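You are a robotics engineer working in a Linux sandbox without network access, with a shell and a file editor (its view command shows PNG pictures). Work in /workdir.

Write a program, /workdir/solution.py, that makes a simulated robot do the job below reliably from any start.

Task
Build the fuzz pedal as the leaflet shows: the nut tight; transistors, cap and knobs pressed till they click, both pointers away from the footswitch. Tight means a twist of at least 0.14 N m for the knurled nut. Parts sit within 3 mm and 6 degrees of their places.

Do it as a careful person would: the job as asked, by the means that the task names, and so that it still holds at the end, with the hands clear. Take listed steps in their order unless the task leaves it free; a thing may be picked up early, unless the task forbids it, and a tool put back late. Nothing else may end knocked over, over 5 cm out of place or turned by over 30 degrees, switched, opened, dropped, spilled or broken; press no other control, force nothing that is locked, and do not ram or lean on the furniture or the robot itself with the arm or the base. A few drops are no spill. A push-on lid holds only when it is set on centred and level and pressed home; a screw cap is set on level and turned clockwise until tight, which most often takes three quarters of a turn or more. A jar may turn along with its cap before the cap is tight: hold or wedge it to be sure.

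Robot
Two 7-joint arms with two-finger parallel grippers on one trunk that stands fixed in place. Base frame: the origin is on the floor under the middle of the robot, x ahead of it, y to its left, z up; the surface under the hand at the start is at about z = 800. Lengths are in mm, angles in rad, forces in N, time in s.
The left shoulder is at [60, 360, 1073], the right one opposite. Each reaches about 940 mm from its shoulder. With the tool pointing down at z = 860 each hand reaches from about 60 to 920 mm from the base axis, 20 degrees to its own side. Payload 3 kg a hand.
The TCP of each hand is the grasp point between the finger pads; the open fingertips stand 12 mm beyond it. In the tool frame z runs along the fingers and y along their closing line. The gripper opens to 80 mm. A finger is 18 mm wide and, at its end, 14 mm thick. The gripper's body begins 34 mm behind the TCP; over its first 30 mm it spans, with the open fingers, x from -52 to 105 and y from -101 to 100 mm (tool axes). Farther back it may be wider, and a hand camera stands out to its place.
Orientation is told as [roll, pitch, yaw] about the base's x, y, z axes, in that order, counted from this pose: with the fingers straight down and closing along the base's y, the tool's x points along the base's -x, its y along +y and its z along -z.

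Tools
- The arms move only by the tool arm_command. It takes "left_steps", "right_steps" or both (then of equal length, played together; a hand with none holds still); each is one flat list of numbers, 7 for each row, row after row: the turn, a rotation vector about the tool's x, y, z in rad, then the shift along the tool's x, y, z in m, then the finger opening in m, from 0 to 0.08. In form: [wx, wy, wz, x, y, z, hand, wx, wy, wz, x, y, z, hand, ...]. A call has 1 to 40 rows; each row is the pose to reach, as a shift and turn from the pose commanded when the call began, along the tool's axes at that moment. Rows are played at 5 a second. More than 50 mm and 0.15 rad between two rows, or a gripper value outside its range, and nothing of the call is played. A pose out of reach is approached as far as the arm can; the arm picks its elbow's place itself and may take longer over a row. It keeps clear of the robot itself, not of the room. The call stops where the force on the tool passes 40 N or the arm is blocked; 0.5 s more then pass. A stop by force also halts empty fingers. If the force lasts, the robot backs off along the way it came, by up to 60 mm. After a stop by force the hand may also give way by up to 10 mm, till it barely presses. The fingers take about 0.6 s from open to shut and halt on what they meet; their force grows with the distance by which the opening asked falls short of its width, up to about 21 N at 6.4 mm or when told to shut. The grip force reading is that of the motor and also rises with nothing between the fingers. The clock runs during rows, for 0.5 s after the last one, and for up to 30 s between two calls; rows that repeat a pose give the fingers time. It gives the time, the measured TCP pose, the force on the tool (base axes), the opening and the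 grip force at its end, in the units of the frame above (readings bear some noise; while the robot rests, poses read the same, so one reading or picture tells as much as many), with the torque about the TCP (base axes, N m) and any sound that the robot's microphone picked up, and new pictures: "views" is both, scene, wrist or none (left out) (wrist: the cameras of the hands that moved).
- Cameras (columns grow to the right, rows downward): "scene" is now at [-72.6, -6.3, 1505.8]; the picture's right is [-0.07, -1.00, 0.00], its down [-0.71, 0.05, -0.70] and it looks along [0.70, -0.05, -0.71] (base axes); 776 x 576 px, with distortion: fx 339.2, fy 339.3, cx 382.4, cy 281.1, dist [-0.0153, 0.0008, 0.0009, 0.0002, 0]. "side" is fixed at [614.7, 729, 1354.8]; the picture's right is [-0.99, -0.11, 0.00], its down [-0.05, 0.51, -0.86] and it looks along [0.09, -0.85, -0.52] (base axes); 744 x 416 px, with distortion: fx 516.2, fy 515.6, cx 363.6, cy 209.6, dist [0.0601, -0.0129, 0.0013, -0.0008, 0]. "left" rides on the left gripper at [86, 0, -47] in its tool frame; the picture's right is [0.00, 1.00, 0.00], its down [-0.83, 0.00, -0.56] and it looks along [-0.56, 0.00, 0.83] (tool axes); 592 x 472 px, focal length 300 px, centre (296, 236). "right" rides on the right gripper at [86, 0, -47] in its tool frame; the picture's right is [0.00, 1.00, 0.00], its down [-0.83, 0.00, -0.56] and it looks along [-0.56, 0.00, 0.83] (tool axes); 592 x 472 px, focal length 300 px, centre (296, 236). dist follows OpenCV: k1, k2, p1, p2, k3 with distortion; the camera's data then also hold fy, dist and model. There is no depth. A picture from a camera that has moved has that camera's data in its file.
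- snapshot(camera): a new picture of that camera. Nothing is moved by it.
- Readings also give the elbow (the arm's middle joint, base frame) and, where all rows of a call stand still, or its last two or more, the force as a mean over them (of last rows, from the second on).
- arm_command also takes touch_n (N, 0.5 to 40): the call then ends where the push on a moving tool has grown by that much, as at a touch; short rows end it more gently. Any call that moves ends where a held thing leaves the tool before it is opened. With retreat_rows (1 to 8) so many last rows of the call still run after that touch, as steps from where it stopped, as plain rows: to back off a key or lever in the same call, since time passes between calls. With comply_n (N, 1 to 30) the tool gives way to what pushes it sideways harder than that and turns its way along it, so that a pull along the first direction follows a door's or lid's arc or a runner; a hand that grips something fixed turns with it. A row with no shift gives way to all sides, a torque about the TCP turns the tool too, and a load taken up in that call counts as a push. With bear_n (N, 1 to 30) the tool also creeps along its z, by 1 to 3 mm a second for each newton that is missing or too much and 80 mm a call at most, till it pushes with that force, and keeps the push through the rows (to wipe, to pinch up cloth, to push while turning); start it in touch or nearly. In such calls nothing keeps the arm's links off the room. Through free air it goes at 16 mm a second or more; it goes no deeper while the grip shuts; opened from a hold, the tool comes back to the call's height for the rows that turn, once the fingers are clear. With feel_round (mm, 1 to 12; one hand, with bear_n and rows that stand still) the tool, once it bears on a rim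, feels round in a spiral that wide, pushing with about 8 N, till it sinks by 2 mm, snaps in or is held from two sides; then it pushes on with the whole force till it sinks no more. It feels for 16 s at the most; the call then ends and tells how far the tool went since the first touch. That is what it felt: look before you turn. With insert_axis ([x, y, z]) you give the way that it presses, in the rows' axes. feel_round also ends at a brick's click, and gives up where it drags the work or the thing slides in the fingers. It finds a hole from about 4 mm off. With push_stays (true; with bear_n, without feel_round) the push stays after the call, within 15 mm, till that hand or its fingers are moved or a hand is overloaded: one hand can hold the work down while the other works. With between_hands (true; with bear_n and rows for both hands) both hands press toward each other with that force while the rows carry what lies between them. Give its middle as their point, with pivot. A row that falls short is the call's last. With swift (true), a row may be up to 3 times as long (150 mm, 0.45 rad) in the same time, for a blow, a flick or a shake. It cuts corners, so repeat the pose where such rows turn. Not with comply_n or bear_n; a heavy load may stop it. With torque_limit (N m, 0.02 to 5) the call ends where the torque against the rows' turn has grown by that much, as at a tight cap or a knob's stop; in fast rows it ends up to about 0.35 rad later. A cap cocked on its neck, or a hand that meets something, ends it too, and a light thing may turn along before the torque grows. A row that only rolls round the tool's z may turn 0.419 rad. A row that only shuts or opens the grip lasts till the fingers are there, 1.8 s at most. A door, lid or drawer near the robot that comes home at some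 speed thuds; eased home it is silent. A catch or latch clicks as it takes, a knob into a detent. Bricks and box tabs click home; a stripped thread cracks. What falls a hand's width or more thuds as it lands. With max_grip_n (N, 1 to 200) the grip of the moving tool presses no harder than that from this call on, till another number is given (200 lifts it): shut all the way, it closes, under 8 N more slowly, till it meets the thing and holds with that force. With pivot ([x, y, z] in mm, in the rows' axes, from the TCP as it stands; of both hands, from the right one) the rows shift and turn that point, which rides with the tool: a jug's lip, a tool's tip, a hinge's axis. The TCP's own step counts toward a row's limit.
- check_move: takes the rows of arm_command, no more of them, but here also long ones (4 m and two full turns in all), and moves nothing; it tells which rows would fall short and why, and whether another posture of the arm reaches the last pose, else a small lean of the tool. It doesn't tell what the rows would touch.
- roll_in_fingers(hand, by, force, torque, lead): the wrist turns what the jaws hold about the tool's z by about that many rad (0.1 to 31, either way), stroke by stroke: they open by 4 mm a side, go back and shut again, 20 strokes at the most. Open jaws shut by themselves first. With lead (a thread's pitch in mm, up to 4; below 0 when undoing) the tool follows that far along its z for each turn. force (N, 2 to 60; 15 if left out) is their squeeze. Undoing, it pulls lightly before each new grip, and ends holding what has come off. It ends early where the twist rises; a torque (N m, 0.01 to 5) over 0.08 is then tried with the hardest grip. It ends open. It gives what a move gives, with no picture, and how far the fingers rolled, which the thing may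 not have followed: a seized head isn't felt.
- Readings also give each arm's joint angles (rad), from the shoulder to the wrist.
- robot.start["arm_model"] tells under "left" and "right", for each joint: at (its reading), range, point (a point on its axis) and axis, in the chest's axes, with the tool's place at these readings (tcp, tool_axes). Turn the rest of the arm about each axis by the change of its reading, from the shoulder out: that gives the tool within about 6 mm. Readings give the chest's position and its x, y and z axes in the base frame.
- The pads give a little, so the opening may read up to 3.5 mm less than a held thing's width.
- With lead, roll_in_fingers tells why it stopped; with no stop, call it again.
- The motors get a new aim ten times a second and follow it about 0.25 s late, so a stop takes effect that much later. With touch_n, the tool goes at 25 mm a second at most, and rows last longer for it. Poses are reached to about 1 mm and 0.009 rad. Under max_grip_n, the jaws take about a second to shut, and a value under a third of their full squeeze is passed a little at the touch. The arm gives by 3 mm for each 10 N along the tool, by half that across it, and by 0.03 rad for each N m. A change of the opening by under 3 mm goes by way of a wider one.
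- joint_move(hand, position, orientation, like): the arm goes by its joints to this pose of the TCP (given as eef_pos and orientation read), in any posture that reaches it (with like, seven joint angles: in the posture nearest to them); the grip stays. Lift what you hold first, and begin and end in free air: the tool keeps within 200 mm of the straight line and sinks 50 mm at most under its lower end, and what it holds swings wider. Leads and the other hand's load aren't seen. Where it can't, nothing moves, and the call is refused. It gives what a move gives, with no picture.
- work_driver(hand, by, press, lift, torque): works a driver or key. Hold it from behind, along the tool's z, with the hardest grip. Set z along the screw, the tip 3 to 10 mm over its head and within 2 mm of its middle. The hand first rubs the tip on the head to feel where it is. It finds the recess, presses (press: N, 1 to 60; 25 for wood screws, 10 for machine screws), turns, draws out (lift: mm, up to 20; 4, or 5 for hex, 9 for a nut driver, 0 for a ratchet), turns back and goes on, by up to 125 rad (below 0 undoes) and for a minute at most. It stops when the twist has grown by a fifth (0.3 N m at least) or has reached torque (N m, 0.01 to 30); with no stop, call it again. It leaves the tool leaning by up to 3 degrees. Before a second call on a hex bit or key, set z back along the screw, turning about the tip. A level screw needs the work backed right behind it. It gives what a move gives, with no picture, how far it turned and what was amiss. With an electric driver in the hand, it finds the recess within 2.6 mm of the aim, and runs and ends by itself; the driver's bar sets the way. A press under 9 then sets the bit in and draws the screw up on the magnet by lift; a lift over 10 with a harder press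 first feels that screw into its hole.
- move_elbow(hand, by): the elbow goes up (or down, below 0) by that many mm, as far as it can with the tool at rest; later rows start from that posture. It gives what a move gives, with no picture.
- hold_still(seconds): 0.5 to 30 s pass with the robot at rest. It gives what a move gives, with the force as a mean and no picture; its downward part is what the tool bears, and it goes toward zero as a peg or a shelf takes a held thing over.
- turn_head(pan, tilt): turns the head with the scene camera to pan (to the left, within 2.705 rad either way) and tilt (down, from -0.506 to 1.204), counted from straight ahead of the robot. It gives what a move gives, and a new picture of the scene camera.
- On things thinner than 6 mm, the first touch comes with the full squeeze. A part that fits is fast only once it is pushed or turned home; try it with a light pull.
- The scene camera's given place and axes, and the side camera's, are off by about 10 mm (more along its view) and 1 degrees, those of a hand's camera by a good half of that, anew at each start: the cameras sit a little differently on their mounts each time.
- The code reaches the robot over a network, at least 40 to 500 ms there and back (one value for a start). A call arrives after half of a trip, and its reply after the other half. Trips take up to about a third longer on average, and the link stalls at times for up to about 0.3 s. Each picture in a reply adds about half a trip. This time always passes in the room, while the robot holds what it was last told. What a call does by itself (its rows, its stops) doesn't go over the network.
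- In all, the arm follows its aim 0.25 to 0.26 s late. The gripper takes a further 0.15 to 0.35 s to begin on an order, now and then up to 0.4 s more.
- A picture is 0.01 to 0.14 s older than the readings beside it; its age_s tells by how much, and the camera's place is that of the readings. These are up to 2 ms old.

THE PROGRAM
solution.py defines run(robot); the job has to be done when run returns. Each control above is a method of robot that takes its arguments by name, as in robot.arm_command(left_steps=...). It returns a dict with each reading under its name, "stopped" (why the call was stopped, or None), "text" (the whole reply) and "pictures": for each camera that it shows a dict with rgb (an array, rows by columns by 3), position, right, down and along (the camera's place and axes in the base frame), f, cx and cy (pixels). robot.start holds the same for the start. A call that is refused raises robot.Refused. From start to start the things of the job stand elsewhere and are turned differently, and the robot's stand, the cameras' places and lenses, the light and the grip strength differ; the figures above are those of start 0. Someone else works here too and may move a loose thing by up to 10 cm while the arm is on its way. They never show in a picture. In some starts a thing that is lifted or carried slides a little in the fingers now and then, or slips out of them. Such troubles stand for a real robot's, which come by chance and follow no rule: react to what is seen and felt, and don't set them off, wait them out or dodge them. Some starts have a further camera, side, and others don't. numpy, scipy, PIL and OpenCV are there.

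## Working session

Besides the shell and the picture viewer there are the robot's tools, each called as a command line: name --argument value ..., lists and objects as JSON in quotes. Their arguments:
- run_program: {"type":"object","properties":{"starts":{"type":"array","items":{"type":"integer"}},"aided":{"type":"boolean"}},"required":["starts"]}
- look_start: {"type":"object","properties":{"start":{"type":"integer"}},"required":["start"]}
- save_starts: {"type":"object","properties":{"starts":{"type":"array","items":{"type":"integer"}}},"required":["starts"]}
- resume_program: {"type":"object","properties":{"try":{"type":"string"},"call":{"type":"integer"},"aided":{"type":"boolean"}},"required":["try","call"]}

Start 0 reads:
time_s: 0.0
left_eef_pos: [525.3, 328.9, 1099.8]
left_orientation: [0.0, 0.0, 0.0]
left_ft_force: [0.4, 0.2, -0.3]
left_torque: [-0.01, 0.03, -0.02]
left_gripper_width: 80.2
left_grip_force: 0.1
left_joint angles: [-0.014, -0.267, 0.075, 2.286, 0.023, 1.121, 0.049]
left_elbow: [51.7, 353.7, 1402.1]
right_eef_pos: [655.2, -239.9, 1113.6]
right_orientation: [0.0, 0.0, 0.0]
right_ft_force: [0.5, -0.4, 0.0]
right_torque: [0.02, 0.01, 0.0]
right_gripper_width: 80.2
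right_grip_force: 0.1
right_joint angles: [0.117, 0.155, 0.089, 1.761, -0.014, 1.227, 0.209]
right_elbow: [188.3, -338.2, 1374.4]
chest position: [0.1, 0.0, 1073.1]
chest axes: [[1.0, -0.0002, 0.0], [0.0002, 1.0, 0.0], [0.0, 0.0, 1.0]]
head pan, tilt: [-0.068, 0.792]
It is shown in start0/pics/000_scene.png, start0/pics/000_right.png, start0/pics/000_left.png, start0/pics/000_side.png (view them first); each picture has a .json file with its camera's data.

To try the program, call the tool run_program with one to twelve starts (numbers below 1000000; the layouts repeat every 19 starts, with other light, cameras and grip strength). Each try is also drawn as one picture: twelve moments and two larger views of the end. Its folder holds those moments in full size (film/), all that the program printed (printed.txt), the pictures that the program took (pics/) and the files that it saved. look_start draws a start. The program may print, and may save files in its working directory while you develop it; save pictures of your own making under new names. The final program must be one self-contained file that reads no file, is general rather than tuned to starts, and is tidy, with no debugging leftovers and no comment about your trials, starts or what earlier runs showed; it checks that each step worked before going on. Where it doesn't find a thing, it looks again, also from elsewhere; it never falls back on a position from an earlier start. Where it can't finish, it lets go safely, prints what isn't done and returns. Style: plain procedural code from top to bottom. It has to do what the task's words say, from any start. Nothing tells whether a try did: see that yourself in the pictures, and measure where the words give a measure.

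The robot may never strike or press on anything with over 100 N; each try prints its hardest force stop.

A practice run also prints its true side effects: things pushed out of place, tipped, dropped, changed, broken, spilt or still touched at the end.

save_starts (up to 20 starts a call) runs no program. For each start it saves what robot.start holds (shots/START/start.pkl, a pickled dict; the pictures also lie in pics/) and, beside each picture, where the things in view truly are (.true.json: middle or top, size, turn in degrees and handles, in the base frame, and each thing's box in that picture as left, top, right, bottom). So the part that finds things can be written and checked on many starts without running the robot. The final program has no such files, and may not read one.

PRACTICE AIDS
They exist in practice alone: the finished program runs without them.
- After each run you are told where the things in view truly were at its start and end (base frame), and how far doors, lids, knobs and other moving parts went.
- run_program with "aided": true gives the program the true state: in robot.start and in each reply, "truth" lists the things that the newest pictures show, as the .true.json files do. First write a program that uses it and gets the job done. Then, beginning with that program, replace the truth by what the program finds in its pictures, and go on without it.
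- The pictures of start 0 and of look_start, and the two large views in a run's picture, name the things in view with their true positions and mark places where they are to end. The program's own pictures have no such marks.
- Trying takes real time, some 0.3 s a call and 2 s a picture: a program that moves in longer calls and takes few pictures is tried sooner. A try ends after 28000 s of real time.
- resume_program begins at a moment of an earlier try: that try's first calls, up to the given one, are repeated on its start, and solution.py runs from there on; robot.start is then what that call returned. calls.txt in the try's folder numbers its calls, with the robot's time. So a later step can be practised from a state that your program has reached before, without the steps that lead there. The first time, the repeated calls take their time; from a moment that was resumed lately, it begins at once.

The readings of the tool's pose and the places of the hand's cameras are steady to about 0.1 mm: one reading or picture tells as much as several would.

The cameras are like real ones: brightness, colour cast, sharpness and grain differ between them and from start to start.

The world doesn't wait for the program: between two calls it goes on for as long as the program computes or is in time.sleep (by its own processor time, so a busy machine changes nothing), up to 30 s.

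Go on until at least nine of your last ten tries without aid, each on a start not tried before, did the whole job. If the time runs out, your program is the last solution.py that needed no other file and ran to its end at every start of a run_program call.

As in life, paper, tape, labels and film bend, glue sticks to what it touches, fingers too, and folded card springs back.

```bash
cd /workdir; ls -laR . | head -100; cat start0/pics/*.json; nproc; free -g; python3 -V; python3 -c "import cv2, scipy, numpy; print(cv2.__version__, scipy.__version__, numpy.__version__)"
```

```text
.:
total 16
drwxr-xr-x  4 agent agent 4096 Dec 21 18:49 .
drwxr-xr-x 22 root  root  4096 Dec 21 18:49 ..
drwxr-xr-x  2 agent agent 4096 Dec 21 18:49 pics
drwxr-xr-x  3 agent agent 4096 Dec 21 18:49 start0

./pics:
total 8
drwxr-xr-x 2 agent agent 4096 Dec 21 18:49 .
drwxr-xr-x 4 agent agent 4096 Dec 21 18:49 ..

./start0:
total 12
drwxr-xr-x 3 agent agent 4096 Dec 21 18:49 .
drwxr-xr-x 4 agent agent 4096 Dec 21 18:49 ..
drwxr-xr-x 2 agent agent 4096 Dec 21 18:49 pics

./start0/pics:
total 1760
drwxr-xr-x 2 agent agent   4096 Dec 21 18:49 .
drwxr-xr-x 3 agent agent   4096 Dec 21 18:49 ..
-rw-r--r-- 1 agent agent    190 Jan  1  1970 000_left.json
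-rw-r--r-- 1 agent agent 359983 Jan  1  1970 000_left.png
-rw-r--r-- 1 agent agent    190 Jan  1  1970 000_right.json
-rw-r--r-- 1 agent agent 372980 Jan  1  1970 000_right.png
-rw-r--r-- 1 agent agent    272 Jan  1  1970 000_scene.json
-rw-r--r-- 1 agent agent 588599 Jan  1  1970 000_scene.png
-rw-r--r-- 1 agent agent    274 Jan  1  1970 000_side.json
-rw-r--r-- 1 agent agent 449177 Jan  1  1970 000_side.png
{"position": [439.4, 328.6, 1147.2], "right": [-0.0001, 1.0, 0.0], "down": [0.8269, 0.0001, 0.5624], "along": [0.5624, 0.0001, -0.8269], "f": 300.2, "cx": 296.0, "cy": 236.0, "age_s": 0.036}{"position": [569.4, -239.9, 1160.1], "right": [-0.0, 1.0, 0.0004], "down": [0.827, -0.0002, 0.5623], "along": [0.5623, 0.0004, -0.827], "f": 300.2, "cx": 296.0, "cy": 236.0, "age_s": 0.036}{"position": [-72.6, -6.3, 1505.8], "right": [-0.069, -0.9976, 0.0], "down": [-0.7103, 0.0491, -0.7021], "along": [0.7005, -0.0485, -0.712], "f": 339.2, "cx": 382.4, "cy": 281.1, "fy": 339.3, "dist": [-0.0153, 0.0008, 0.0009, 0.0002, 0], "model": "radial", "age_s": 0.021}{"position": [614.7, 729.0, 1354.8], "right": [-0.9943, -0.1063, 0.0], "down": [-0.0548, 0.5126, -0.8569], "along": [0.0911, -0.852, -0.5155], "f": 516.2, "cx": 363.6, "cy": 209.6, "fy": 515.6, "dist": [0.0601, -0.0129, 0.0013, -0.0008, 0], "model": "radial", "age_s": 0.07}2
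               total        used        free      shared  buff/cache   available
Mem:               3           0           3           0           0           3
Swap:              0           0           0
Python 3.13.15
4.12.0 1.16.1 2.3.5
```

View /workdir/start0/pics/000_scene.png

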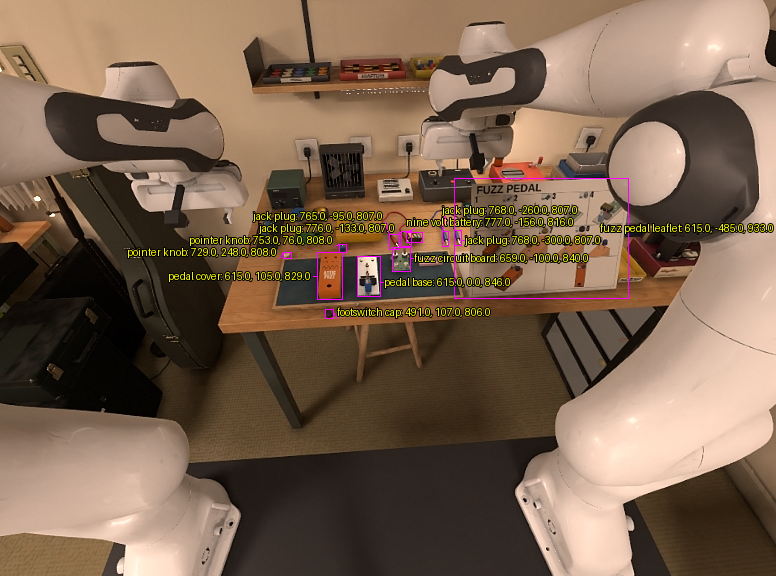

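View /workdir/start0/pics/000_right.png

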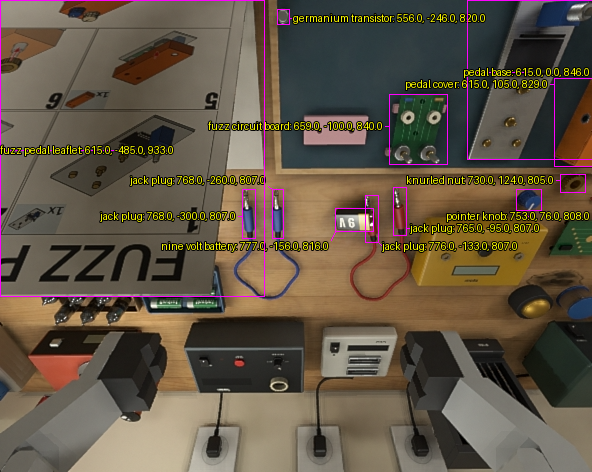

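View /workdir/start0/pics/000_left.png

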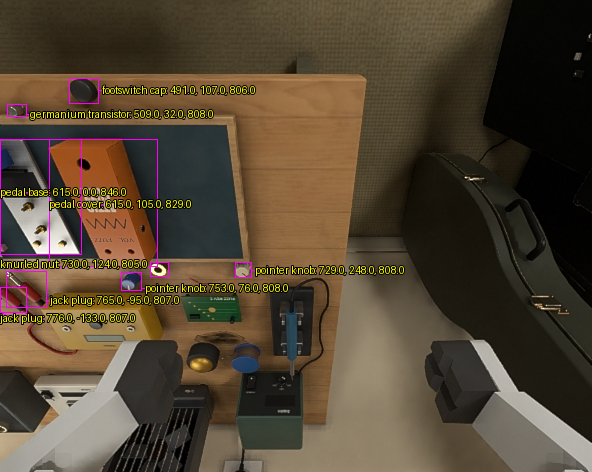

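View /workdir/start0/pics/000_side.png

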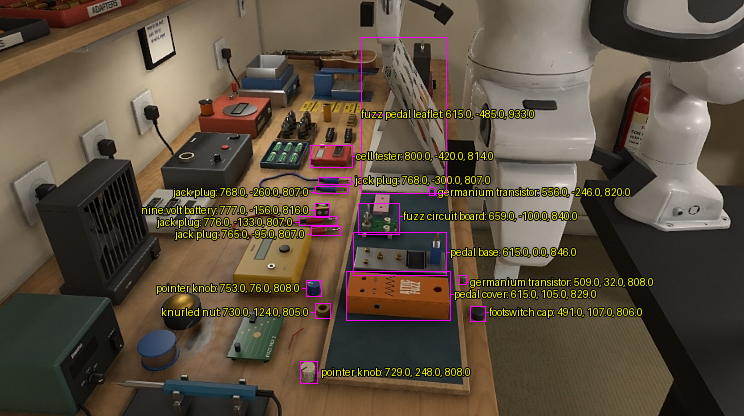

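save_starts --starts '[0,1,2,3,4,5,6,7,8,9,10,11,12,13,14,15,16,17,18]'

```text
shots/0: start.pkl, pics/000_scene.true.json, pics/000_right.true.json, pics/000_left.true.json, pics/000_side.true.json
shots/1: start.pkl, pics/000_scene.true.json, pics/000_right.true.json, pics/000_left.true.json, pics/000_side.true.json
shots/2: start.pkl, pics/000_scene.true.json, pics/000_right.true.json, pics/000_left.true.json, pics/000_side.true.json
shots/3: start.pkl, pics/000_scene.true.json, pics/000_right.true.json, pics/000_left.true.json, pics/000_side.true.json
shots/4: start.pkl, pics/000_scene.true.json, pics/000_right.true.json, pics/000_left.true.json, pics/000_side.true.json
shots/5: start.pkl, pics/000_scene.true.json, pics/000_right.true.json, pics/000_left.true.json, pics/000_side.true.json
shots/6: start.pkl, pics/000_scene.true.json, pics/000_right.true.json, pics/000_left.true.json, pics/000_side.true.json
shots/7: start.pkl, pics/000_scene.true.json, pics/000_right.true.json, pics/000_left.true.json, pics/000_side.true.json
shots/8: start.pkl, pics/000_scene.true.json, pics/000_right.true.json, pics/000_left.true.json, pics/000_side.true.json
shots/9: start.pkl, pics/000_scene.true.json, pics/000_right.true.json, pics/000_left.true.json, pics/000_side.true.json
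shots/10: start.pkl, pics/000_scene.true.json, pics/000_right.true.json, pics/000_left.true.json, pics/000_side.true.json
shots/11: start.pkl, pics/000_scene.true.json, pics/000_right.true.json, pics/000_left.true.json, pics/000_side.true.json
shots/12: start.pkl, pics/000_scene.true.json, pics/000_right.true.json, pics/000_left.true.json, pics/000_side.true.json
shots/13: start.pkl, pics/000_scene.true.json, pics/000_right.true.json, pics/000_left.true.json, pics/000_side.true.json
shots/14: start.pkl, pics/000_scene.true.json, pics/000_right.true.json, pics/000_left.true.json, pics/000_side.true.json
shots/15: start.pkl, pics/000_scene.true.json, pics/000_right.true.json, pics/000_left.true.json, pics/000_side.true.json
shots/16: start.pkl, pics/000_scene.true.json, pics/000_right.true.json, pics/000_left.true.json, pics/000_side.true.json
shots/17: start.pkl, pics/000_scene.true.json, pics/000_right.true.json, pics/000_left.true.json, pics/000_side.true.json
shots/18: start.pkl, pics/000_scene.true.json, pics/000_right.true.json, pics/000_left.true.json, pics/000_side.true.json
```

```bash
cd /workdir; ls shots/0 shots/0/pics; cat shots/0/pics/000_scene.true.json; echo; cat shots/0/pics/000_right.true.json; python3 -c "
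import pickle
s=pickle.load(open('shots/0/start.pkl','rb'))
for k,v in s.items():
    if k=='pictures':
        for c,p in v.items(): print(c,{a:(b if a!='rgb' else b.shape) for a,b in p.items()})
    else: print(k,':',v)
"
```

```text
shots/0:
pics
start.pkl

shots/0/pics:
000_left.json
000_left.png
000_left.true.json
000_right.json
000_right.png
000_right.true.json
000_scene.json
000_scene.png
000_scene.true.json
000_side.json
000_side.png
000_side.true.json
{"time_s": 0.0, "things": [{"name": "fuzz circuit board", "centre": [659.0, -100.0, 840.0], "size": [48.0, 75.0, 40.0], "yaw": -90.0, "tilt": 0, "foot_top_z": [820.0, 860.0], "box": [392, 247, 410, 271]}, {"name": "nine volt battery", "centre": [777.0, -156.0, 816.0], "size": [49.0, 26.0, 17.0], "yaw": -79.0, "tilt": 19, "foot_top_z": [800.0, 832.0], "box": [406, 232, 422, 242]}, {"name": "pedal cover", "centre": [615.0, 105.0, 829.0], "size": [58.0, 154.0, 34.0], "yaw": -90.0, "tilt": 0, "foot_top_z": [812.0, 846.0], "box": [317, 252, 342, 299]}, {"name": "germanium transistor", "centre": [556.0, -246.0, 820.0], "size": [11.0, 11.0, 17.0], "yaw": 81.0, "tilt": 0, "foot_top_z": [812.0, 829.0]}, {"name": "germanium transistor", "centre": [509.0, 32.0, 808.0], "size": [11.0, 11.0, 17.0], "yaw": 86.0, "tilt": 0, "foot_top_z": [800.0, 817.0]}, {"name": "knurled nut", "centre": [730.0, 124.0, 805.0], "size": [22.0, 21.0, 10.0], "yaw": 60.0, "tilt": 0, "foot_top_z": [800.0, 810.0]}, {"name": "footswitch cap", "centre": [491.0, 107.0, 806.0], "size": [22.0, 22.0, 13.0], "yaw": 45.0, "tilt": 0, "foot_top_z": [800.0, 813.0], "box": [325, 309, 333, 318]}, {"name": "pointer knob", "centre": [729.0, 248.0, 808.0], "size": [23.0, 22.0, 17.0], "yaw": -48.0, "tilt": 0, "foot_top_z": [800.0, 817.0], "box": [283, 252, 291, 258]},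 {"name": "pointer knob", "centre": [753.0, 76.0, 808.0], "size": [23.0, 22.0, 17.0], "yaw": -98.0, "tilt": 0, "foot_top_z": [800.0, 817.0], "box": [339, 244, 346, 252]}, {"name": "jack plug", "centre": [768.0, -260.0, 807.0], "size": [14.0, 14.0, 62.0], "yaw": -90.0, "tilt": 90, "foot_top_z": [800.0, 814.0], "box": [442, 231, 448, 246]}, {"name": "jack plug", "centre": [768.0, -300.0, 807.0], "size": [14.0, 14.0, 62.0], "yaw": -90.0, "tilt": 90, "foot_top_z": [800.0, 814.0], "box": [454, 230, 461, 245]}, {"name": "fuzz pedal leaflet", "centre": [615.0, -485.0, 933.0], "size": [420.0, 193.0, 265.0], "yaw": -90.0, "tilt": 0, "foot_top_z": [800.0, 1065.0], "box": [454, 178, 628, 298]}, {"name": "jack plug", "centre": [776.0, -133.0, 807.0], "size": [14.0, 14.0, 62.0], "yaw": -74.0, "tilt": 90, "foot_top_z": [800.0, 815.0], "box": [401, 231, 411, 246]}, {"name": "jack plug", "centre": [765.0, -95.0, 807.0], "size": [14.0, 14.0, 62.0], "yaw": -74.0, "tilt": 90, "foot_top_z": [800.0, 814.0], "box": [389, 234, 399, 249]}, {"name": "cell tester", "centre": [800.0, -420.0, 814.0], "size": [85.0, 90.0, 28.0], "yaw": -90.0, "tilt": 0, "foot_top_z": [800.0, 828.0]}, {"name": "pedal base", "centre": [615.0, 0.0, 846.0], "size": [60.0, 156.0, 68.0], "yaw": -90.0, "tilt": 0, "foot_top_z": [812.0, 880.0], "box": [357, 256, 380, 296]}]}
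{"time_s": 0.0, "things": [{"name": "fuzz circuit board", "centre": [659.0, -100.0, 840.0], "size": [48.0, 75.0, 40.0], "yaw": -90.0, "tilt": 0, "foot_top_z": [820.0, 860.0], "box": [389, 94, 447, 164]}, {"name": "nine volt battery", "centre": [777.0, -156.0, 816.0], "size": [49.0, 26.0, 17.0], "yaw": -79.0, "tilt": 19, "foot_top_z": [800.0, 832.0], "box": [335, 208, 373, 231]}, {"name": "pedal cover", "centre": [615.0, 105.0, 829.0], "size": [58.0, 154.0, 34.0], "yaw": -90.0, "tilt": 0, "foot_top_z": [812.0, 846.0], "box": [554, 78, 592, 166]}, {"name": "germanium transistor", "centre": [556.0, -246.0, 820.0], "size": [11.0, 11.0, 17.0], "yaw": 81.0, "tilt": 0, "foot_top_z": [812.0, 829.0], "box": [277, 9, 289, 24]}, {"name": "germanium transistor", "centre": [509.0, 32.0, 808.0], "size": [11.0, 11.0, 17.0], "yaw": 86.0, "tilt": 0, "foot_top_z": [800.0, 817.0]}, {"name": "knurled nut", "centre": [730.0, 124.0, 805.0], "size": [22.0, 21.0, 10.0], "yaw": 60.0, "tilt": 0, "foot_top_z": [800.0, 810.0], "box": [560, 174, 585, 192]}, {"name": "footswitch cap", "centre": [491.0, 107.0, 806.0], "size": [22.0, 22.0, 13.0], "yaw": 45.0, "tilt": 0, "foot_top_z": [800.0, 813.0]}, {"name": "pointer knob", "centre": [729.0, 248.0, 808.0], "size": [23.0, 22.0, 17.0], "yaw": -48.0, "tilt": 0, "foot_top_z": [800.0, 817.0]}, {"name": "pointer knob", "centre": [753.0, 76.0, 808.0], "size": [23.0, 22.0, 17.0], "yaw": -98.0, "tilt": 0, "foot_top_z": [800.0, 817.0], "box": [516, 189, 541, 210]}, {"name": "jack plug", "centre": [768.0, -260.0, 807.0], "size": [14.0, 14.0, 62.0], "yaw": -90.0, "tilt": 90, "foot_top_z": [800.0, 814.0], "box": [272, 189, 283, 238]}, {"name": "jack plug", "centre": [768.0, -300.0, 807.0], "size": [14.0, 14.0, 62.0], "yaw": -90.0, "tilt": 90, "foot_top_z": [800.0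, 814.0], "box": [242, 189, 255, 238]}, {"name": "fuzz pedal leaflet", "centre": [615.0, -485.0, 933.0], "size": [420.0, 193.0, 265.0], "yaw": -90.0, "tilt": 0, "foot_top_z": [800.0, 1065.0], "box": [0, 0, 264, 296]}, {"name": "jack plug", "centre": [776.0, -133.0, 807.0], "size": [14.0, 14.0, 62.0], "yaw": -74.0, "tilt": 90, "foot_top_z": [800.0, 815.0], "box": [365, 195, 378, 242]}, {"name": "jack plug", "centre": [765.0, -95.0, 807.0], "size": [14.0, 14.0, 62.0], "yaw": -74.0, "tilt": 90, "foot_top_z": [800.0, 814.0], "box": [393, 187, 406, 235]}, {"name": "cell tester", "centre": [800.0, -420.0, 814.0], "size": [85.0, 90.0, 28.0], "yaw": -90.0, "tilt": 0, "foot_top_z": [800.0, 828.0]}, {"name": "pedal base", "centre": [615.0, 0.0, 846.0], "size": [60.0, 156.0, 68.0], "yaw": -90.0, "tilt": 0, "foot_top_z": [812.0, 880.0], "box": [467, 0, 592, 159]}]}stopped : None
text : time_s: 0.0
left_eef_pos: [525.3, 328.9, 1099.8]
left_orientation: [0.0, 0.0, 0.0]
left_ft_force: [0.4, 0.2, -0.3]
left_torque: [-0.01, 0.03, -0.02]
left_gripper_width: 80.2
left_grip_force: 0.1
left_joint angles: [-0.014, -0.267, 0.075, 2.286, 0.023, 1.121, 0.049]
left_elbow: [51.7, 353.7, 1402.1]
right_eef_pos: [655.2, -239.9, 1113.6]
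right_orientation: [0.0, 0.0, 0.0]
right_ft_force: [0.5, -0.4, 0.0]
right_torque: [0.02, 0.01, 0.0]
right_gripper_width: 80.2
right_grip_force: 0.1
right_joint angles: [0.117, 0.155, 0.089, 1.761, -0.014, 1.227, 0.209]
right_elbow: [188.3, -338.2, 1374.4]
chest position: [0.1, 0.0, 1073.1]
chest axes: [[1.0, -0.0002, 0.0], [0.0002, 1.0, 0.0], [0.0, 0.0, 1.0]]
head pan, tilt: [-0.068, 0.792]
time_s : 0.0
left_eef_pos : [525.3, 328.9, 1099.8]
left_orientation : [0.0, 0.0, 0.0]
left_ft_force : [0.4, 0.2, -0.3]
left_torque : [-0.01, 0.03, -0.02]
left_gripper_width : 80.2
left_grip_force : 0.1
left_joint angles : [-0.014, -0.267, 0.075, 2.286, 0.023, 1.121, 0.049]
left_elbow : [51.7, 353.7, 1402.1]
right_eef_pos : [655.2, -239.9, 1113.6]
right_orientation : [0.0, 0.0, 0.0]
right_ft_force : [0.5, -0.4, 0.0]
right_torque : [0.02, 0.01, 0.0]
right_gripper_width : 80.2
right_grip_force : 0.1
right_joint angles : [0.117, 0.155, 0.089, 1.761, -0.014, 1.227, 0.209]
right_elbow : [188.3, -338.2, 1374.4]
chest position : [0.1, 0.0, 1073.1]
chest axes : [[1.0, -0.0002, 0.0], [0.0002, 1.0, 0.0], [0.0, 0.0, 1.0]]
head pan, tilt : [-0.068, 0.792]
scene {'position': array([ -72.6,   -6.3, 1505.8]), 'right': array([-0.069 , -0.9976,  0.    ]), 'down': array([-0.7103,  0.0491, -0.7021]), 'along': array([ 0.7005, -0.0485, -0.712 ]), 'f': 339.2, 'cx': 382.4, 'cy': 281.1, 'fy': 339.3, 'dist': array([-0.0153,  0.0008,  0.0009,  0.0002,  0.    ]), 'model': 'radial', 'age_s': 0.021, 'rgb': (576, 776, 3)}
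right {'position': array([ 569.4, -239.9, 1160.1]), 'right': array([-0.e+00,  1.e+00,  4.e-04]), 'down': array([ 8.270e-01, -2.000e-04,  5.623e-01]), 'along': array([ 5.623e-01,  4.000e-04, -8.270e-01]), 'f': 300.2, 'cx': 296.0, 'cy': 236.0, 'age_s': 0.036, 'rgb': (472, 592, 3)}
left {'position': array([ 439.4,  328.6, 1147.2]), 'right': array([-1.e-04,  1.e+00,  0.e+00]), 'down': array([8.269e-01, 1.000e-04, 5.624e-01]), 'along': array([ 5.624e-01,  1.000e-04, -8.269e-01]), 'f': 300.2, 'cx': 296.0, 'cy': 236.0, 'age_s': 0.036, 'rgb': (472, 592, 3)}
side {'position': array([ 614.7,  729. , 1354.8]), 'right': array([-0.9943, -0.1063,  0.    ]), 'down': array([-0.0548,  0.5126, -0.8569]), 'along': array([ 0.0911, -0.852 , -0.5155]), 'f': 516.2, 'cx': 363.6, 'cy': 209.6, 'fy': 515.6, 'dist': array([ 0.0601, -0.0129,  0.0013, -0.0008,  0.    ]), 'model': 'radial', 'age_s': 0.07, 'rgb': (416, 744, 3)}
arm_model : {'left': {'at': [-0.01484, -0.26669, 0.07575, 2.28673, 0.02217, 1.12085, 0.04852], 'range': [[-2.86234, 2.86234], [-1.72788, 1.72788], [-2.86234, 2.86234], [0.10472, 3.03687], [-2.86234, 2.86234], [-0.57596, 3.12414], [-3.64774, 2.07694]], 'point': [[60.0, 360.0, 0.0], [60.0, 360.0, 0.0], [-23.2, 358.8, 304.8], [56.2, 353.7, 326.5], [437.3, 333.3, 233.8], [437.3, 333.3, 233.8], [525.2, 329.0, 126.8]], 'axis': [[0.0, 0.0, -1.0], [-0.0147, 0.9999, 0.0], [0.2634, 0.0039, -0.9647], [0.0583, 0.9981, 0.0199], [-0.8994, 0.0438, 0.4349], [0.0486, 0.9988, -0.0001], [0.0, 0.0001, 1.0]], 'slides': [False, False, False, False, False, False, False], 'tcp': [525.2, 329.0, 26.8], 'tool_axes': [[-1.0, 0.0002, 0.0], [0.0002, 1.0, -0.0001], [0.0, -0.0001, -1.0]]}, 'right': {'at': [0.11711, 0.15446, 0.08814, 1.76121, -0.01431, 1.22662, 0.20926], 'range': [[-2.86234, 2.86234], [-1.72788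, 1.72788], [-2.86234, 2.86234], [0.10472, 3.03687], [-2.86234, 2.86234], [-0.57596, 3.12414], [-3.64774, 2.07694]], 'point': [[60.0, -360.0, 0.0], [60.0, -360.0, 0.0], [108.3, -354.3, 312.2], [188.1, -337.6, 299.6], [569.2, -257.9, 247.6], [569.2, -257.9, 247.6], [655.2, -239.7, 140.6]], 'axis': [[0.0, 0.0, 1.0], [-0.1169, 0.9931, 0.0], [0.1528, 0.018, 0.9881], [-0.2029, 0.9791, 0.0136], [0.9208, 0.1955, -0.3375], [-0.2076, 0.9782, 0.0001], [0.0, 0.0, -1.0]], 'slides': [False, False, False, False, False, False, False], 'tcp': [655.2, -239.6, 40.6], 'tool_axes': [[-1.0, 0.0002, 0.0], [0.0002, 1.0, 0.0], [0.0, 0.0, -1.0]]}}
```

View /workdir/shots/0/pics/000_scene.png

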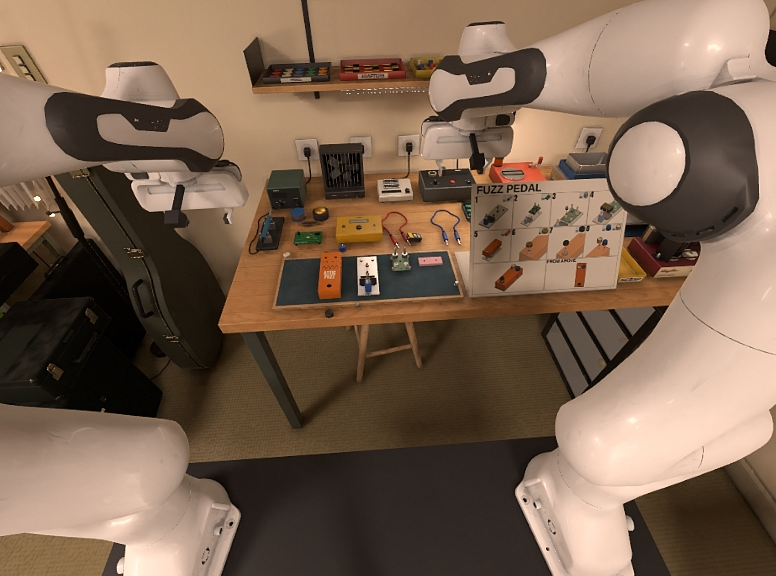

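```bash
cd /workdir; mkdir -p dev; cat > dev/list.py <<'E'
import json,pickle,sys,glob
for s in map(int,sys.argv[1:]):
    t=json.load(open(f'shots/{s}/pics/000_scene.true.json'))
    st=pickle.load(open(f'shots/{s}/start.pkl','rb'))
    print('==',s,st['left_eef_pos'],st['right_eef_pos'],st['chest position'],st['head pan, tilt'],list(st['pictures']), st['pictures']['scene']['rgb'].shape, st['pictures']['left']['rgb'].shape, st['pictures']['left']['f'])
    print('   '+'; '.join(f"{x['name'].split()[-1]} {[int(v) for v in x['centre']]} y{int(x['yaw'])}"+(f" t{x['tilt']}" if x['tilt'] else '') for x in t['things'] if x['name'] not in('jack plug','cell tester')))
E
python3 dev/list.py $(seq 0 18)
python3 - <<'E'
from PIL import Image
W=Image.new('RGB',(4*500,5*300))
for s in range(19):
    im=Image.open(f'/workdir/shots/{s}/pics/000_scene.png')
    w,h=im.size
    im=im.resize((400,300))
    W.paste(im,((s%4)*500,(s//4)*300))
W.save('/workdir/dev/all.png')
E
```

```text
== 0 [525.3, 328.9, 1099.8] [655.2, -239.9, 1113.6] [0.1, 0.0, 1073.1] [-0.068, 0.792] ['scene', 'right', 'left', 'side'] (576, 776, 3) (472, 592, 3) 300.2
   board [659, -100, 840] y-90; battery [777, -156, 816] y-79 t19; cover [615, 105, 829] y-90; transistor [556, -246, 820] y81; transistor [509, 32, 808] y86; nut [730, 124, 805] y60; cap [491, 107, 806] y45; knob [729, 248, 808] y-48; knob [753, 76, 808] y-98; leaflet [615, -485, 933] y-90; base [615, 0, 846] y-90
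== 1 [598.4, 293.6, 1129.5] [548.3, -319.3, 1105.4] [0.1, 0.1, 1073.0] [0.049, 0.745] ['scene', 'right', 'left', 'side'] (576, 776, 3) (472, 592, 3) 300.2
   board [760, -150, 840] y-90; battery [805, -217, 820] y-10; cover [715, 55, 829] y-90; transistor [621, -137, 820] y-4; transistor [642, -171, 820] y-155; nut [753, 209, 817] y42; cap [849, -15, 806] y-18; knob [595, 180, 808] y56; knob [787, 137, 820] y-75; leaflet [715, -535, 933] y-90; base [715, -50, 846] y-90; board [715, -50, 810] y-90; iron [964, 270, 848] y-90; wire [860, 138, 802] y-90 t1Traceback (most recent call last):
  File "/workdir/dev/list.py", line 5, in <module>
    print('==',s,st['left_eef_pos'],st['right_eef_pos'],st['chest position'],st['head pan, tilt'],list(st['pictures']), st['pictures']['scene']['rgb'].shape, st['pictures']['left']['rgb'].shape, st['pictures']['left']['f'])
                                                                             ~~^^^^^^^^^^^^^^^^^^
KeyError: 'head pan, tilt'
```

View /workdir/dev/all.png

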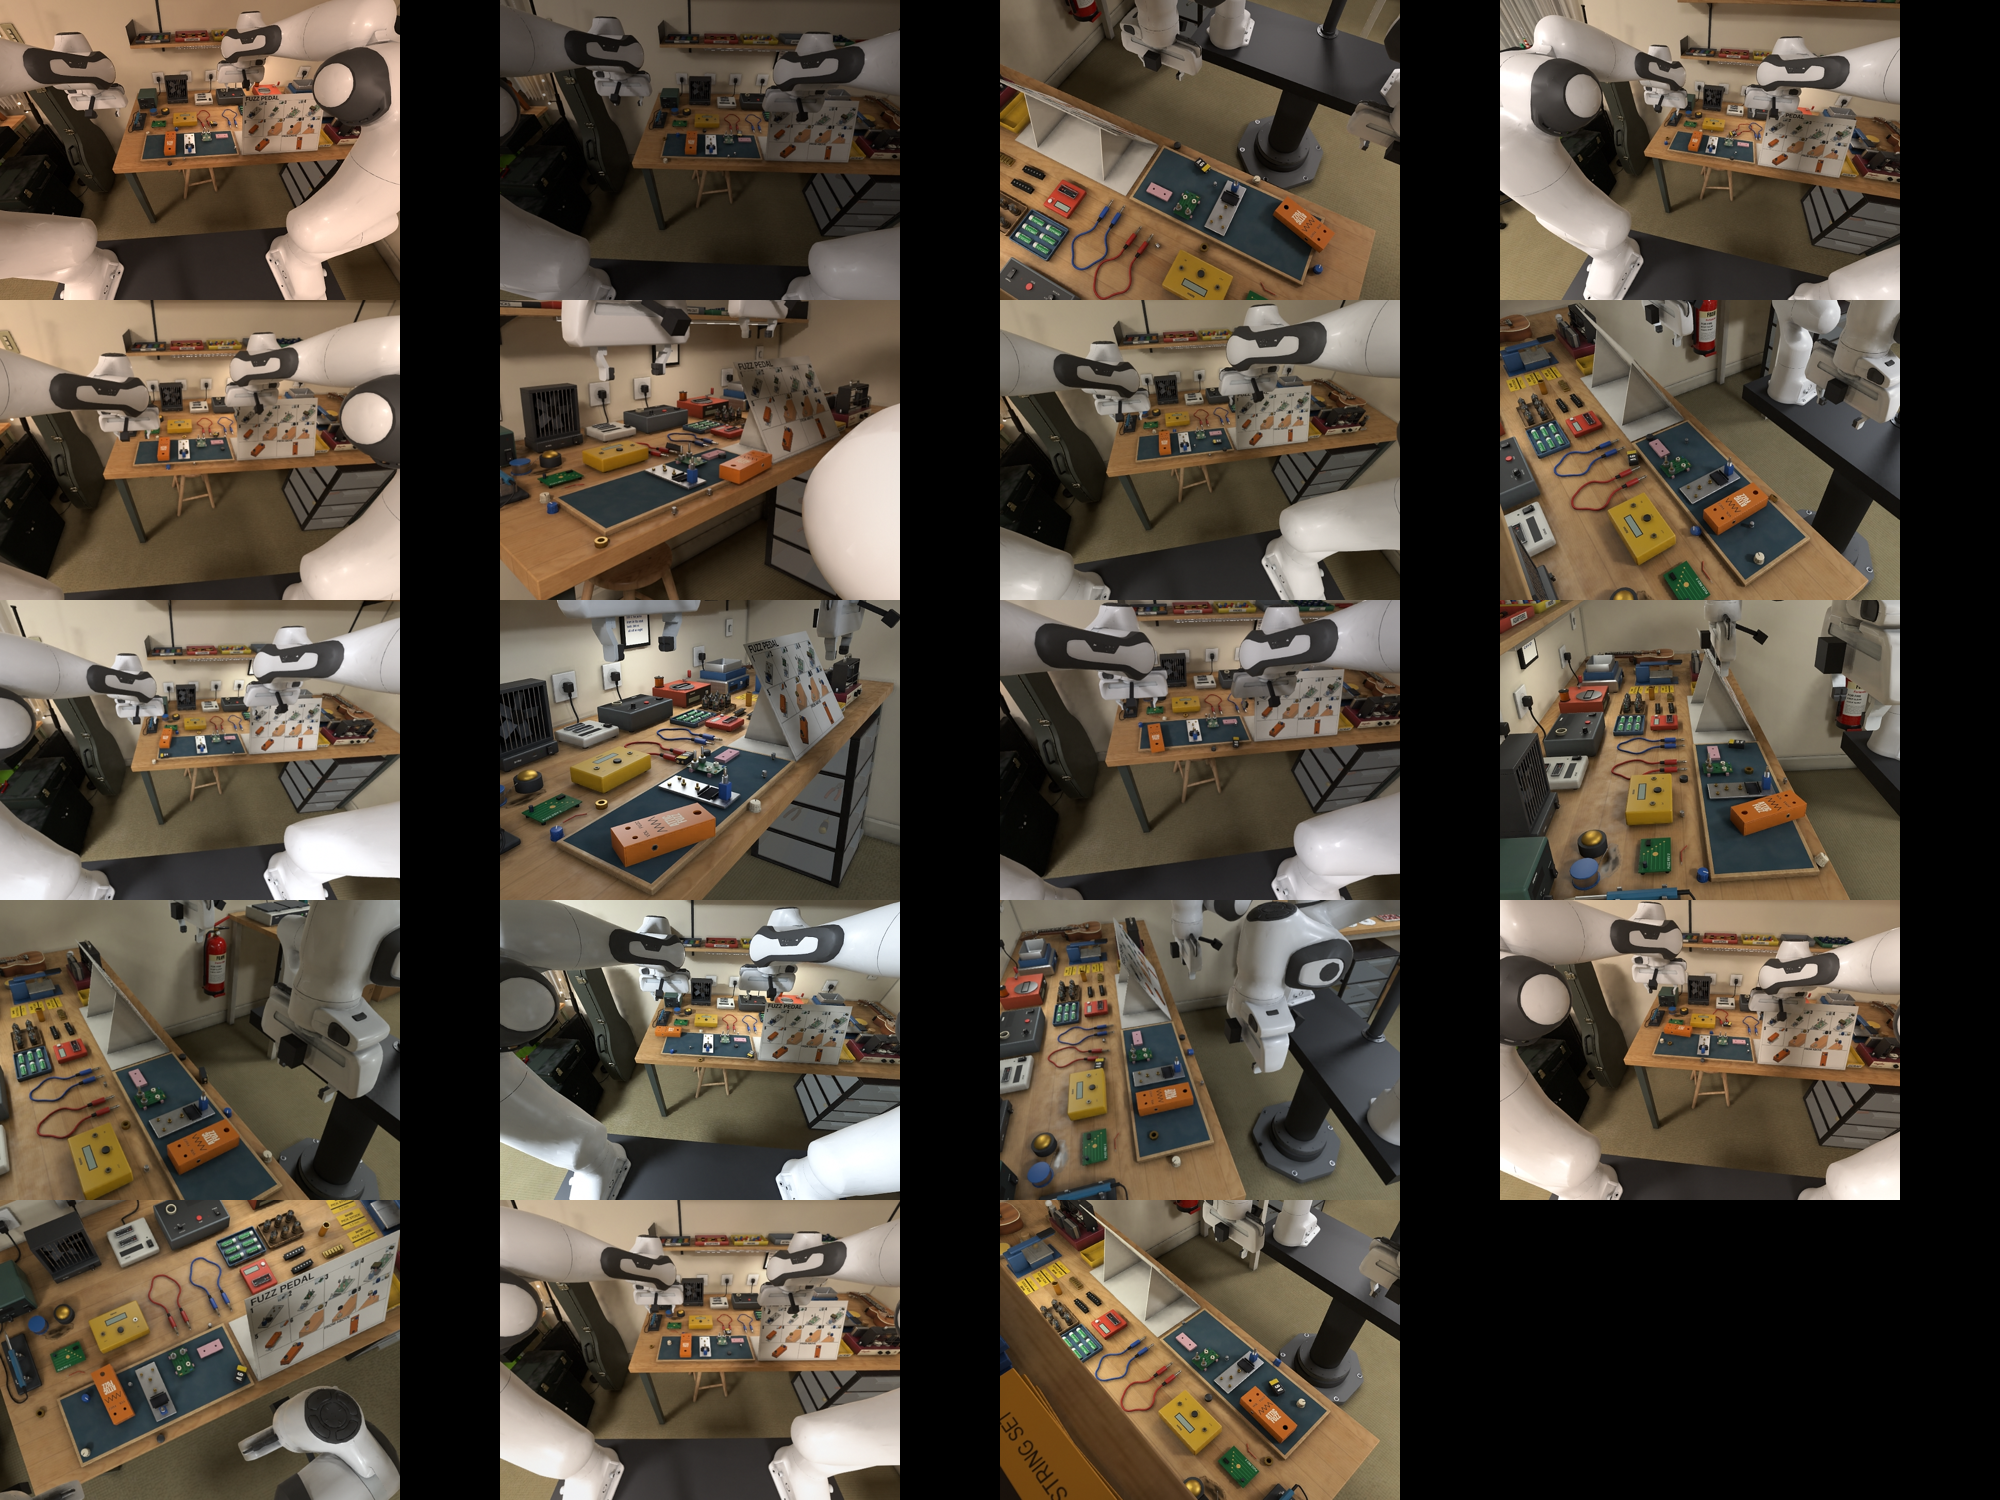

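```bash
cd /workdir; cat > dev/list.py <<'E'
import json,pickle,sys,glob
import numpy as np
for s in map(int,sys.argv[1:]):
    T={}
    for f in glob.glob(f'shots/{s}/pics/*.true.json'):
        for x in json.load(open(f))['things']:
            T[(x['name'],tuple(x['centre']))]=x
    st=pickle.load(open(f'shots/{s}/start.pkl','rb'))
    print('==',s,st['left_eef_pos'],st['right_eef_pos'],st['left_orientation'],st.get('head pan, tilt'),list(st['pictures']), st['pictures']['scene']['rgb'].shape, st['pictures']['left']['rgb'].shape, st['pictures']['left']['f'])
    b=[x for x in T.values() if x['name']=='pedal base'][0]
    print('  base',b['centre'],b['yaw'])
    print('   '+'; '.join(f"{x['name'].split()[-1]} {[int(v) for v in np.array(x['centre'])-[b['centre'][0],b['centre'][1],0]]} y{int(x['yaw'])}"+(f" t{x['tilt']}" if x['tilt'] else '') for x in sorted(T.values(),key=lambda x:x['name']) if x['name'] in('fuzz circuit board','nine volt battery','pedal cover','germanium transistor','knurled nut','footswitch cap','pointer knob')))
E
python3 dev/list.py $(seq 0 18); cat shots/*/pics/*.true.json | grep -o '"name": "[^"]*"' | sort | uniq -c
```

```text
== 0 [525.3, 328.9, 1099.8] [655.2, -239.9, 1113.6] [0.0, 0.0, 0.0] [-0.068, 0.792] ['scene', 'right', 'left', 'side'] (576, 776, 3) (472, 592, 3) 300.2
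  base [615.0, 0.0, 846.0] -90.0
   cap [-124, 107, 806] y45; board [44, -100, 840] y-90; transistor [-59, -246, 820] y81; transistor [-106, 32, 808] y86; nut [115, 124, 805] y60; battery [162, -156, 816] y-79 t19; cover [0, 105, 829] y-90; knob [114, 248, 808] y-48; knob [138, 76, 808] y-98
== 1 [598.4, 293.6, 1129.5] [548.3, -319.3, 1105.4] [0.0, 0.0, 0.0] [0.049, 0.745] ['scene', 'right', 'left', 'side'] (576, 776, 3) (472, 592, 3) 300.2
  base [715.0, -50.0, 846.0] -90.0
   cap [134, 35, 806] y-18; board [45, -100, 840] y-90; transistor [-94, -87, 820] y-4; transistor [-73, -121, 820] y-155; nut [38, 259, 817] y42; battery [90, -167, 820] y-10; cover [0, 105, 829] y-90; knob [-120, 230, 808] y56; knob [72, 187, 820] y-75
== 2 [616.2, 235.4, 1110.6] [616.3, -313.1, 1099.6] [0.0, 0.0, 0.0] None ['scene', 'right', 'left', 'side'] (576, 776, 3) (472, 592, 3) 300.2
  base [765.0, -50.0, 846.0] -90.0
   cap [-121, -222, 806] y57; board [44, -100, 840] y-90; transistor [177, -122, 805] y-20 t94; transistor [-48, -57, 820] y179; nut [125, -6, 805] y175; battery [-85, -116, 820] y-108; cover [-47, 208, 829] y-16; knob [-123, 45, 808] y-126; knob [42, 284, 808] y87
== 3 [604.2, 322.3, 1085.0] [586.3, -130.6, 1134.2] [0.0, 0.0, 0.0] [0.208, 0.728] ['scene', 'right', 'left', 'side'] (576, 776, 3) (472, 592, 3) 300.2
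  base [715.0, 100.0, 846.0] -90.0
   cap [-90, -129, 818] y0; board [45, -100, 840] y-90; transistor [-48, -147, 820] y-56; transistor [142, 24, 808] y90; nut [11, 300, 805] y57; battery [148, -118, 814] y-54 t30; cover [0, 105, 829] y-90; knob [129, 98, 808] y72; knob [-38, 290, 808] y-60
== 4 [544.0, 177.1, 1081.7] [629.4, -273.1, 1111.4] [0.0, 0.0, 0.0] [-0.075, 0.702] ['scene', 'right', 'left', 'side'] (576, 776, 3) (472, 592, 3) 300.2
  base [765.0, 0.0, 846.0] -90.0
   cap [-16, -211, 818] y115; board [44, -100, 840] y-90; transistor [-109, -50, 808] y-18; transistor [83, -242, 820] y42; nut [123, -6, 805] y-90; battery [116, -195, 816] y-28 t17; cover [0, 105, 829] y-90; knob [125, 152, 808] y-23; knob [-123, 81, 810] y95 t96
== 5 [496.2, 284.8, 1097.7] [611.0, -183.3, 1145.9] [0.0, 0.0, 0.0] None ['scene', 'right', 'left', 'side'] (576, 776, 3) (472, 592, 3) 300.2
  base [665.0, 50.0, 846.0] -90.0
   cap [19, -197, 818] y27; board [44, -100, 840] y-90; transistor [-123, 114, 808] y89; transistor [-111, -3, 808] y-89; nut [-116, 278, 805] y17; battery [170, -157, 816] y27 t27; cover [-96, -157, 829] y-175; knob [118, 268, 808] y73; knob [61, 279, 808] y-89
== 6 [581.6, 179.7, 1063.4] [491.3, -278.7, 1151.8] [0.0, 0.0, 0.0] [-0.164, 0.782] ['scene', 'right', 'left', 'side'] (576, 776, 3) (472, 592, 3) 300.2
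  base [665.0, -50.0, 846.0] -90.0
   cap [-93, -208, 818] y-173; board [45, -100, 840] y-90; transistor [-46, -53, 820] y-170; transistor [-115, -122, 808] y-40; nut [128, 117, 805] y-48; battery [-34, -180, 820] y-91; cover [0, 105, 829] y-90; knob [130, 167, 810] y-100 t95; knob [113, 46, 813] y-134 t34
== 7 [406.0, 62.0, 1071.3] [556.2, -395.9, 1094.5] [0.0, 0.0, 0.0] None ['scene', 'right', 'left', 'side'] (576, 776, 3) (472, 592, 3) 300.2
  base [615.0, -100.0, 846.0] -90.0
   cap [46, -246, 818] y-9; board [45, -100, 840] y-90; transistor [-4, 160, 820] y160; transistor [-35, -168, 820] y130; nut [-109, 126, 811] y-80 t39; battery [124, -206, 808] y71; cover [0, 105, 829] y-90; knob [38, 234, 820] y166; knob [113, 95, 814] y130 t40
== 8 [624.6, 180.9, 1059.0] [519.3, -343.1, 1146.0] [0.0, 0.0, 0.0] [-0.096, 0.756] ['scene', 'right', 'left', 'side'] (576, 776, 3) (472, 592, 3) 300.2
  base [715.0, -100.0, 846.0] -90.0
   cap [1, -173, 818] y162; board [45, -100, 840] y-90; transistor [-99, -177, 820] y-138; transistor [73, -165, 820] y-32; nut [130, 0, 805] y-139; battery [-83, 215, 820] y-85; cover [65, 213, 829] y-96; knob [-111, 274, 808] y-69; knob [142, 147, 808] y-158
== 9 [645.4, 218.0, 1120.0] [549.8, -272.0, 1065.2] [0.0, 0.0, 0.0] None ['scene', 'right', 'left', 'side'] (576, 776, 3) (472, 592, 3) 300.2
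  base [715.0, 0.0, 846.0] -90.0
   cap [95, -176, 818] y-153; board [44, -100, 840] y-90; transistor [-54, -235, 820] y-99; transistor [-79, -133, 820] y-150; nut [136, 128, 805] y38; battery [114, -117, 819] y-88 t5; cover [-46, 164, 829] y-26; knob [-112, -23, 808] y-160; knob [122, 241, 808] y-133
== 10 [543.9, 100.9, 1094.8] [513.4, -301.1, 1091.0] [0.0, 0.0, 0.0] [-0.117, 0.798] ['scene', 'right', 'left', 'side'] (576, 776, 3) (472, 592, 3) 300.2
  base [715.0, -100.0, 846.0] -90.0
   cap [-123, -77, 806] y-160; board [44, -100, 840] y-90; transistor [120, -79, 808] y-71; transistor [15, -211, 820] y-176; nut [135, 28, 805] y-73; battery [-105, -182, 819] y170 t26; cover [-42, 180, 829] y-83; knob [113, 139, 814] y44 t46; knob [68, 257, 820] y53
== 11 [537.9, 259.4, 1152.9] [644.7, -218.4, 1071.9] [0.0, 0.0, 0.0] None ['scene', 'right', 'left', 'side'] (576, 776, 3) (472, 592, 3) 300.2
  base [615.0, -50.0, 846.0] -90.0
   cap [134, -80, 806] y164; board [44, -100, 840] y-90; transistor [-120, -42, 808] y33; transistor [144, 71, 808] y75; nut [-36, -86, 817] y166; battery [-27, -229, 820] y163; cover [-41, 103, 829] y110; knob [-113, 233, 813] y162 t37; knob [113, 248, 808] y63
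== 12 [607.5, 185.7, 1092.6] [511.4, -377.3, 1149.1] [0.0, 0.0, 0.0] None ['scene', 'right', 'left', 'side'] (576, 776, 3) (472, 592, 3) 300.2
  base [715.0, -50.0, 846.0] -90.0
   cap [-117, -227, 806] y31; board [45, -100, 840] y-90; transistor [131, 84, 808] y65; transistor [132, -218, 808] y-2; nut [129, -56, 805] y109; battery [-126, -112, 813] y-107 t90; cover [0, 105, 829] y-90; knob [-118, 187, 808] y-28; knob [-112, 35, 808] y-40
== 13 [594.9, 189.7, 1134.4] [586.9, -202.7, 1160.0] [0.0, 0.0, 0.0] [0.091, 0.775] ['scene', 'right', 'left', 'side'] (576, 776, 3) (472, 592, 3) 300.2
  base [665.0, 0.0, 846.0] -90.0
   cap [-11, -162, 818] y45; board [44, -100, 840] y-90; transistor [-48, 100, 820] y-170; transistor [108, -185, 808] y-82; nut [-122, 37, 805] y116; battery [-73, -235, 820] y-31; cover [72, 248, 829] y0; knob [112, 48, 814] y-49 t36; knob [-85, 197, 820] y-118
== 14 [539.1, 269.4, 1081.5] [563.6, -159.9, 1054.7] [0.0, 0.0, 0.0] None ['scene', 'right', 'left', 'side'] (576, 776, 3) (472, 592, 3) 300.2
  base [715.0, 50.0, 846.0] -90.0
   cap [-114, -166, 806] y-40; board [44, -100, 840] y-90; transistor [162, -225, 806] y135 t95; transistor [-124, 62, 808] y-84; nut [48, 205, 817] y46; battery [181, -100, 808] y81; cover [0, 105, 829] y-90; knob [6, 283, 808] y-56; knob [-123, -79, 810] y-72 t95
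== 15 [635.8, 223.7, 1156.5] [615.8, -224.3, 1074.3] [0.0, 0.0, 0.0] [0.089, 0.723] ['scene', 'right', 'left', 'side'] (576, 776, 3) (472, 592, 3) 300.2
  base [715.0, 50.0, 846.0] -90.0
   cap [-110, -2, 812] y122 t46; board [45, -100, 840] y-90; transistor [-33, -231, 820] y168; transistor [15, -232, 820] y125; nut [-9, 184, 817] y-171; battery [204, -132, 816] y68 t17; cover [99, 155, 829] y-7; knob [5, 231, 820] y-1; knob [115, -36, 810] y99 t95
== 16 [547.5, 226.6, 1101.6] [480.9, -260.6, 1108.3] [0.0, 0.0, 0.0] None ['scene', 'right', 'left', 'side'] (576, 776, 3) (472, 592, 3) 300.2
  base [715.0, -50.0, 846.0] -90.0
   cap [-122, 39, 806] y90; board [44, -100, 840] y-90; transistor [110, -221, 808] y-30; transistor [47, 56, 820] y-50; nut [83, 316, 805] y-144; battery [-58, -234, 820] y136; cover [40, 109, 829] y93; knob [-70, 234, 820] y37; knob [65, 182, 820] y120
== 17 [580.2, 149.7, 1078.0] [541.6, -353.5, 1093.1] [0.0, 0.0, 0.0] [-0.002, 0.775] ['scene', 'right', 'left', 'side'] (576, 776, 3) (472, 592, 3) 300.2
  base [615.0, -50.0, 846.0] -90.0
   cap [-55, -129, 818] y-75; board [45, -100, 840] y-90; transistor [64, -147, 820] y-163; transistor [-4, -200, 820] y-26; nut [13, 304, 805] y144; battery [131, -147, 808] y-171; cover [0, 105, 829] y-90; knob [29, 202, 820] y-155; knob [114, 127, 808] y157
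== 18 [548.0, 226.8, 1138.3] [611.8, -211.2, 1073.2] [0.0, 0.0, 0.0] None ['scene', 'right', 'left', 'side'] (576, 776, 3) (472, 592, 3) 300.2
  base [765.0, 0.0, 846.0] -90.0
   cap [123, -3, 806] y-105; board [45, -100, 840] y-90; transistor [-4, -57, 820] y-100; transistor [4, -250, 820] y-179; nut [132, 233, 805] y-30; battery [-40, 110, 820] y75; cover [46, 149, 829] y178; knob [-53, 190, 820] y55; knob [-112, 54, 814] y-178 t37
      4 "name": "cable tester in socket"
     24 "name": "cable tester out socket"
      4 "name": "cable tester test button"
      8 "name": "cell tester"
     76 "name": "footswitch cap"
     76 "name": "fuzz circuit board"
     72 "name": "fuzz pedal leaflet"
    152 "name": "germanium transistor"
     44 "name": "hook-up wire"
      4 "name": "iron stand"
    132 "name": "jack plug"
     76 "name": "knurled nut"
     76 "name": "nine volt battery"
     76 "name": "pedal base"
     28 "name": "pedal circuit board"
     76 "name": "pedal cover"
     72 "name": "pedal work board"
    152 "name": "pointer knob"
      4 "name": "soldering iron lead"
     28 "name": "soldering iron"
```

```bash
cd /workdir; cat > dev/lib0.py <<'E'
import numpy as np, cv2
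from scipy.spatial.transform import Rotation as Rot

R0 = np.diag([-1.0, 1.0, -1.0])
S = {}

def rpy2R(rpy):
    return Rot.from_euler('xyz', rpy).as_matrix() @ R0
def R2rpy(R):
    return Rot.from_matrix(R @ R0).as_euler('xyz')
def note(r):
    S.update({k: v for k, v in r.items() if k != 'pictures'})
    return r
def pose(h):
    return np.array(S[h + '_eef_pos'], float), rpy2R(S[h + '_orientation'])
def rows_to(h, p1, R1, grip, step=45.0, turn=0.14):
    p0, Ra = pose(h)
    d = Ra.T @ (np.asarray(p1, float) - p0)
    w = Rot.from_matrix(Ra.T @ R1).as_rotvec()
    n = int(max(1, np.ceil(np.linalg.norm(d) / step), np.ceil(np.linalg.norm(w) / turn)))
    rows = []
    for i in range(1, n + 1):
        rows += [*(w * i / n), *(d * i / n / 1000), grip / 1000]
    return [float(x) for x in rows]
def move(robot, h, p1, R1, grip, step=45.0, **kw):
    rows = rows_to(h, p1, R1, grip, step)
    r = note(robot.arm_command(**{h + '_steps': rows}, **kw))
    if r['stopped']:
        print('stopped', r['stopped'])
    return r
CAM = np.array([86.0, 0, -47])
def look_pose(target, dist, pitch, yaw=0.0):
    R = rpy2R([0, pitch, yaw])
    along = R @ np.array([-0.5624, 0, 0.8269])
    c = np.asarray(target, float) - dist * along
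    return c - R @ CAM, R
E
cat dev/lib0.py - > solution.py <<'E'

def run(robot):
    note(robot.start)
    h='right'
    move(robot,h,[450,-300,1130],rpy2R([0,0,0]),80)
    p,R=look_pose([590,-485,933],330,-0.5)
    r=move(robot,h,p,R,80,views='wrist'); print(p,r['text'])
    for z,x in ((1000,615),(925,575),(860,545)):
        for y in (-340,-435,-535,-630):
            p,R=look_pose([x,y,z],175,-0.5)
            r=move(robot,h,p,R,80,views='wrist'); print(p,r['right_eef_pos'],r['stopped'])
E
```

```text
(no output)
```

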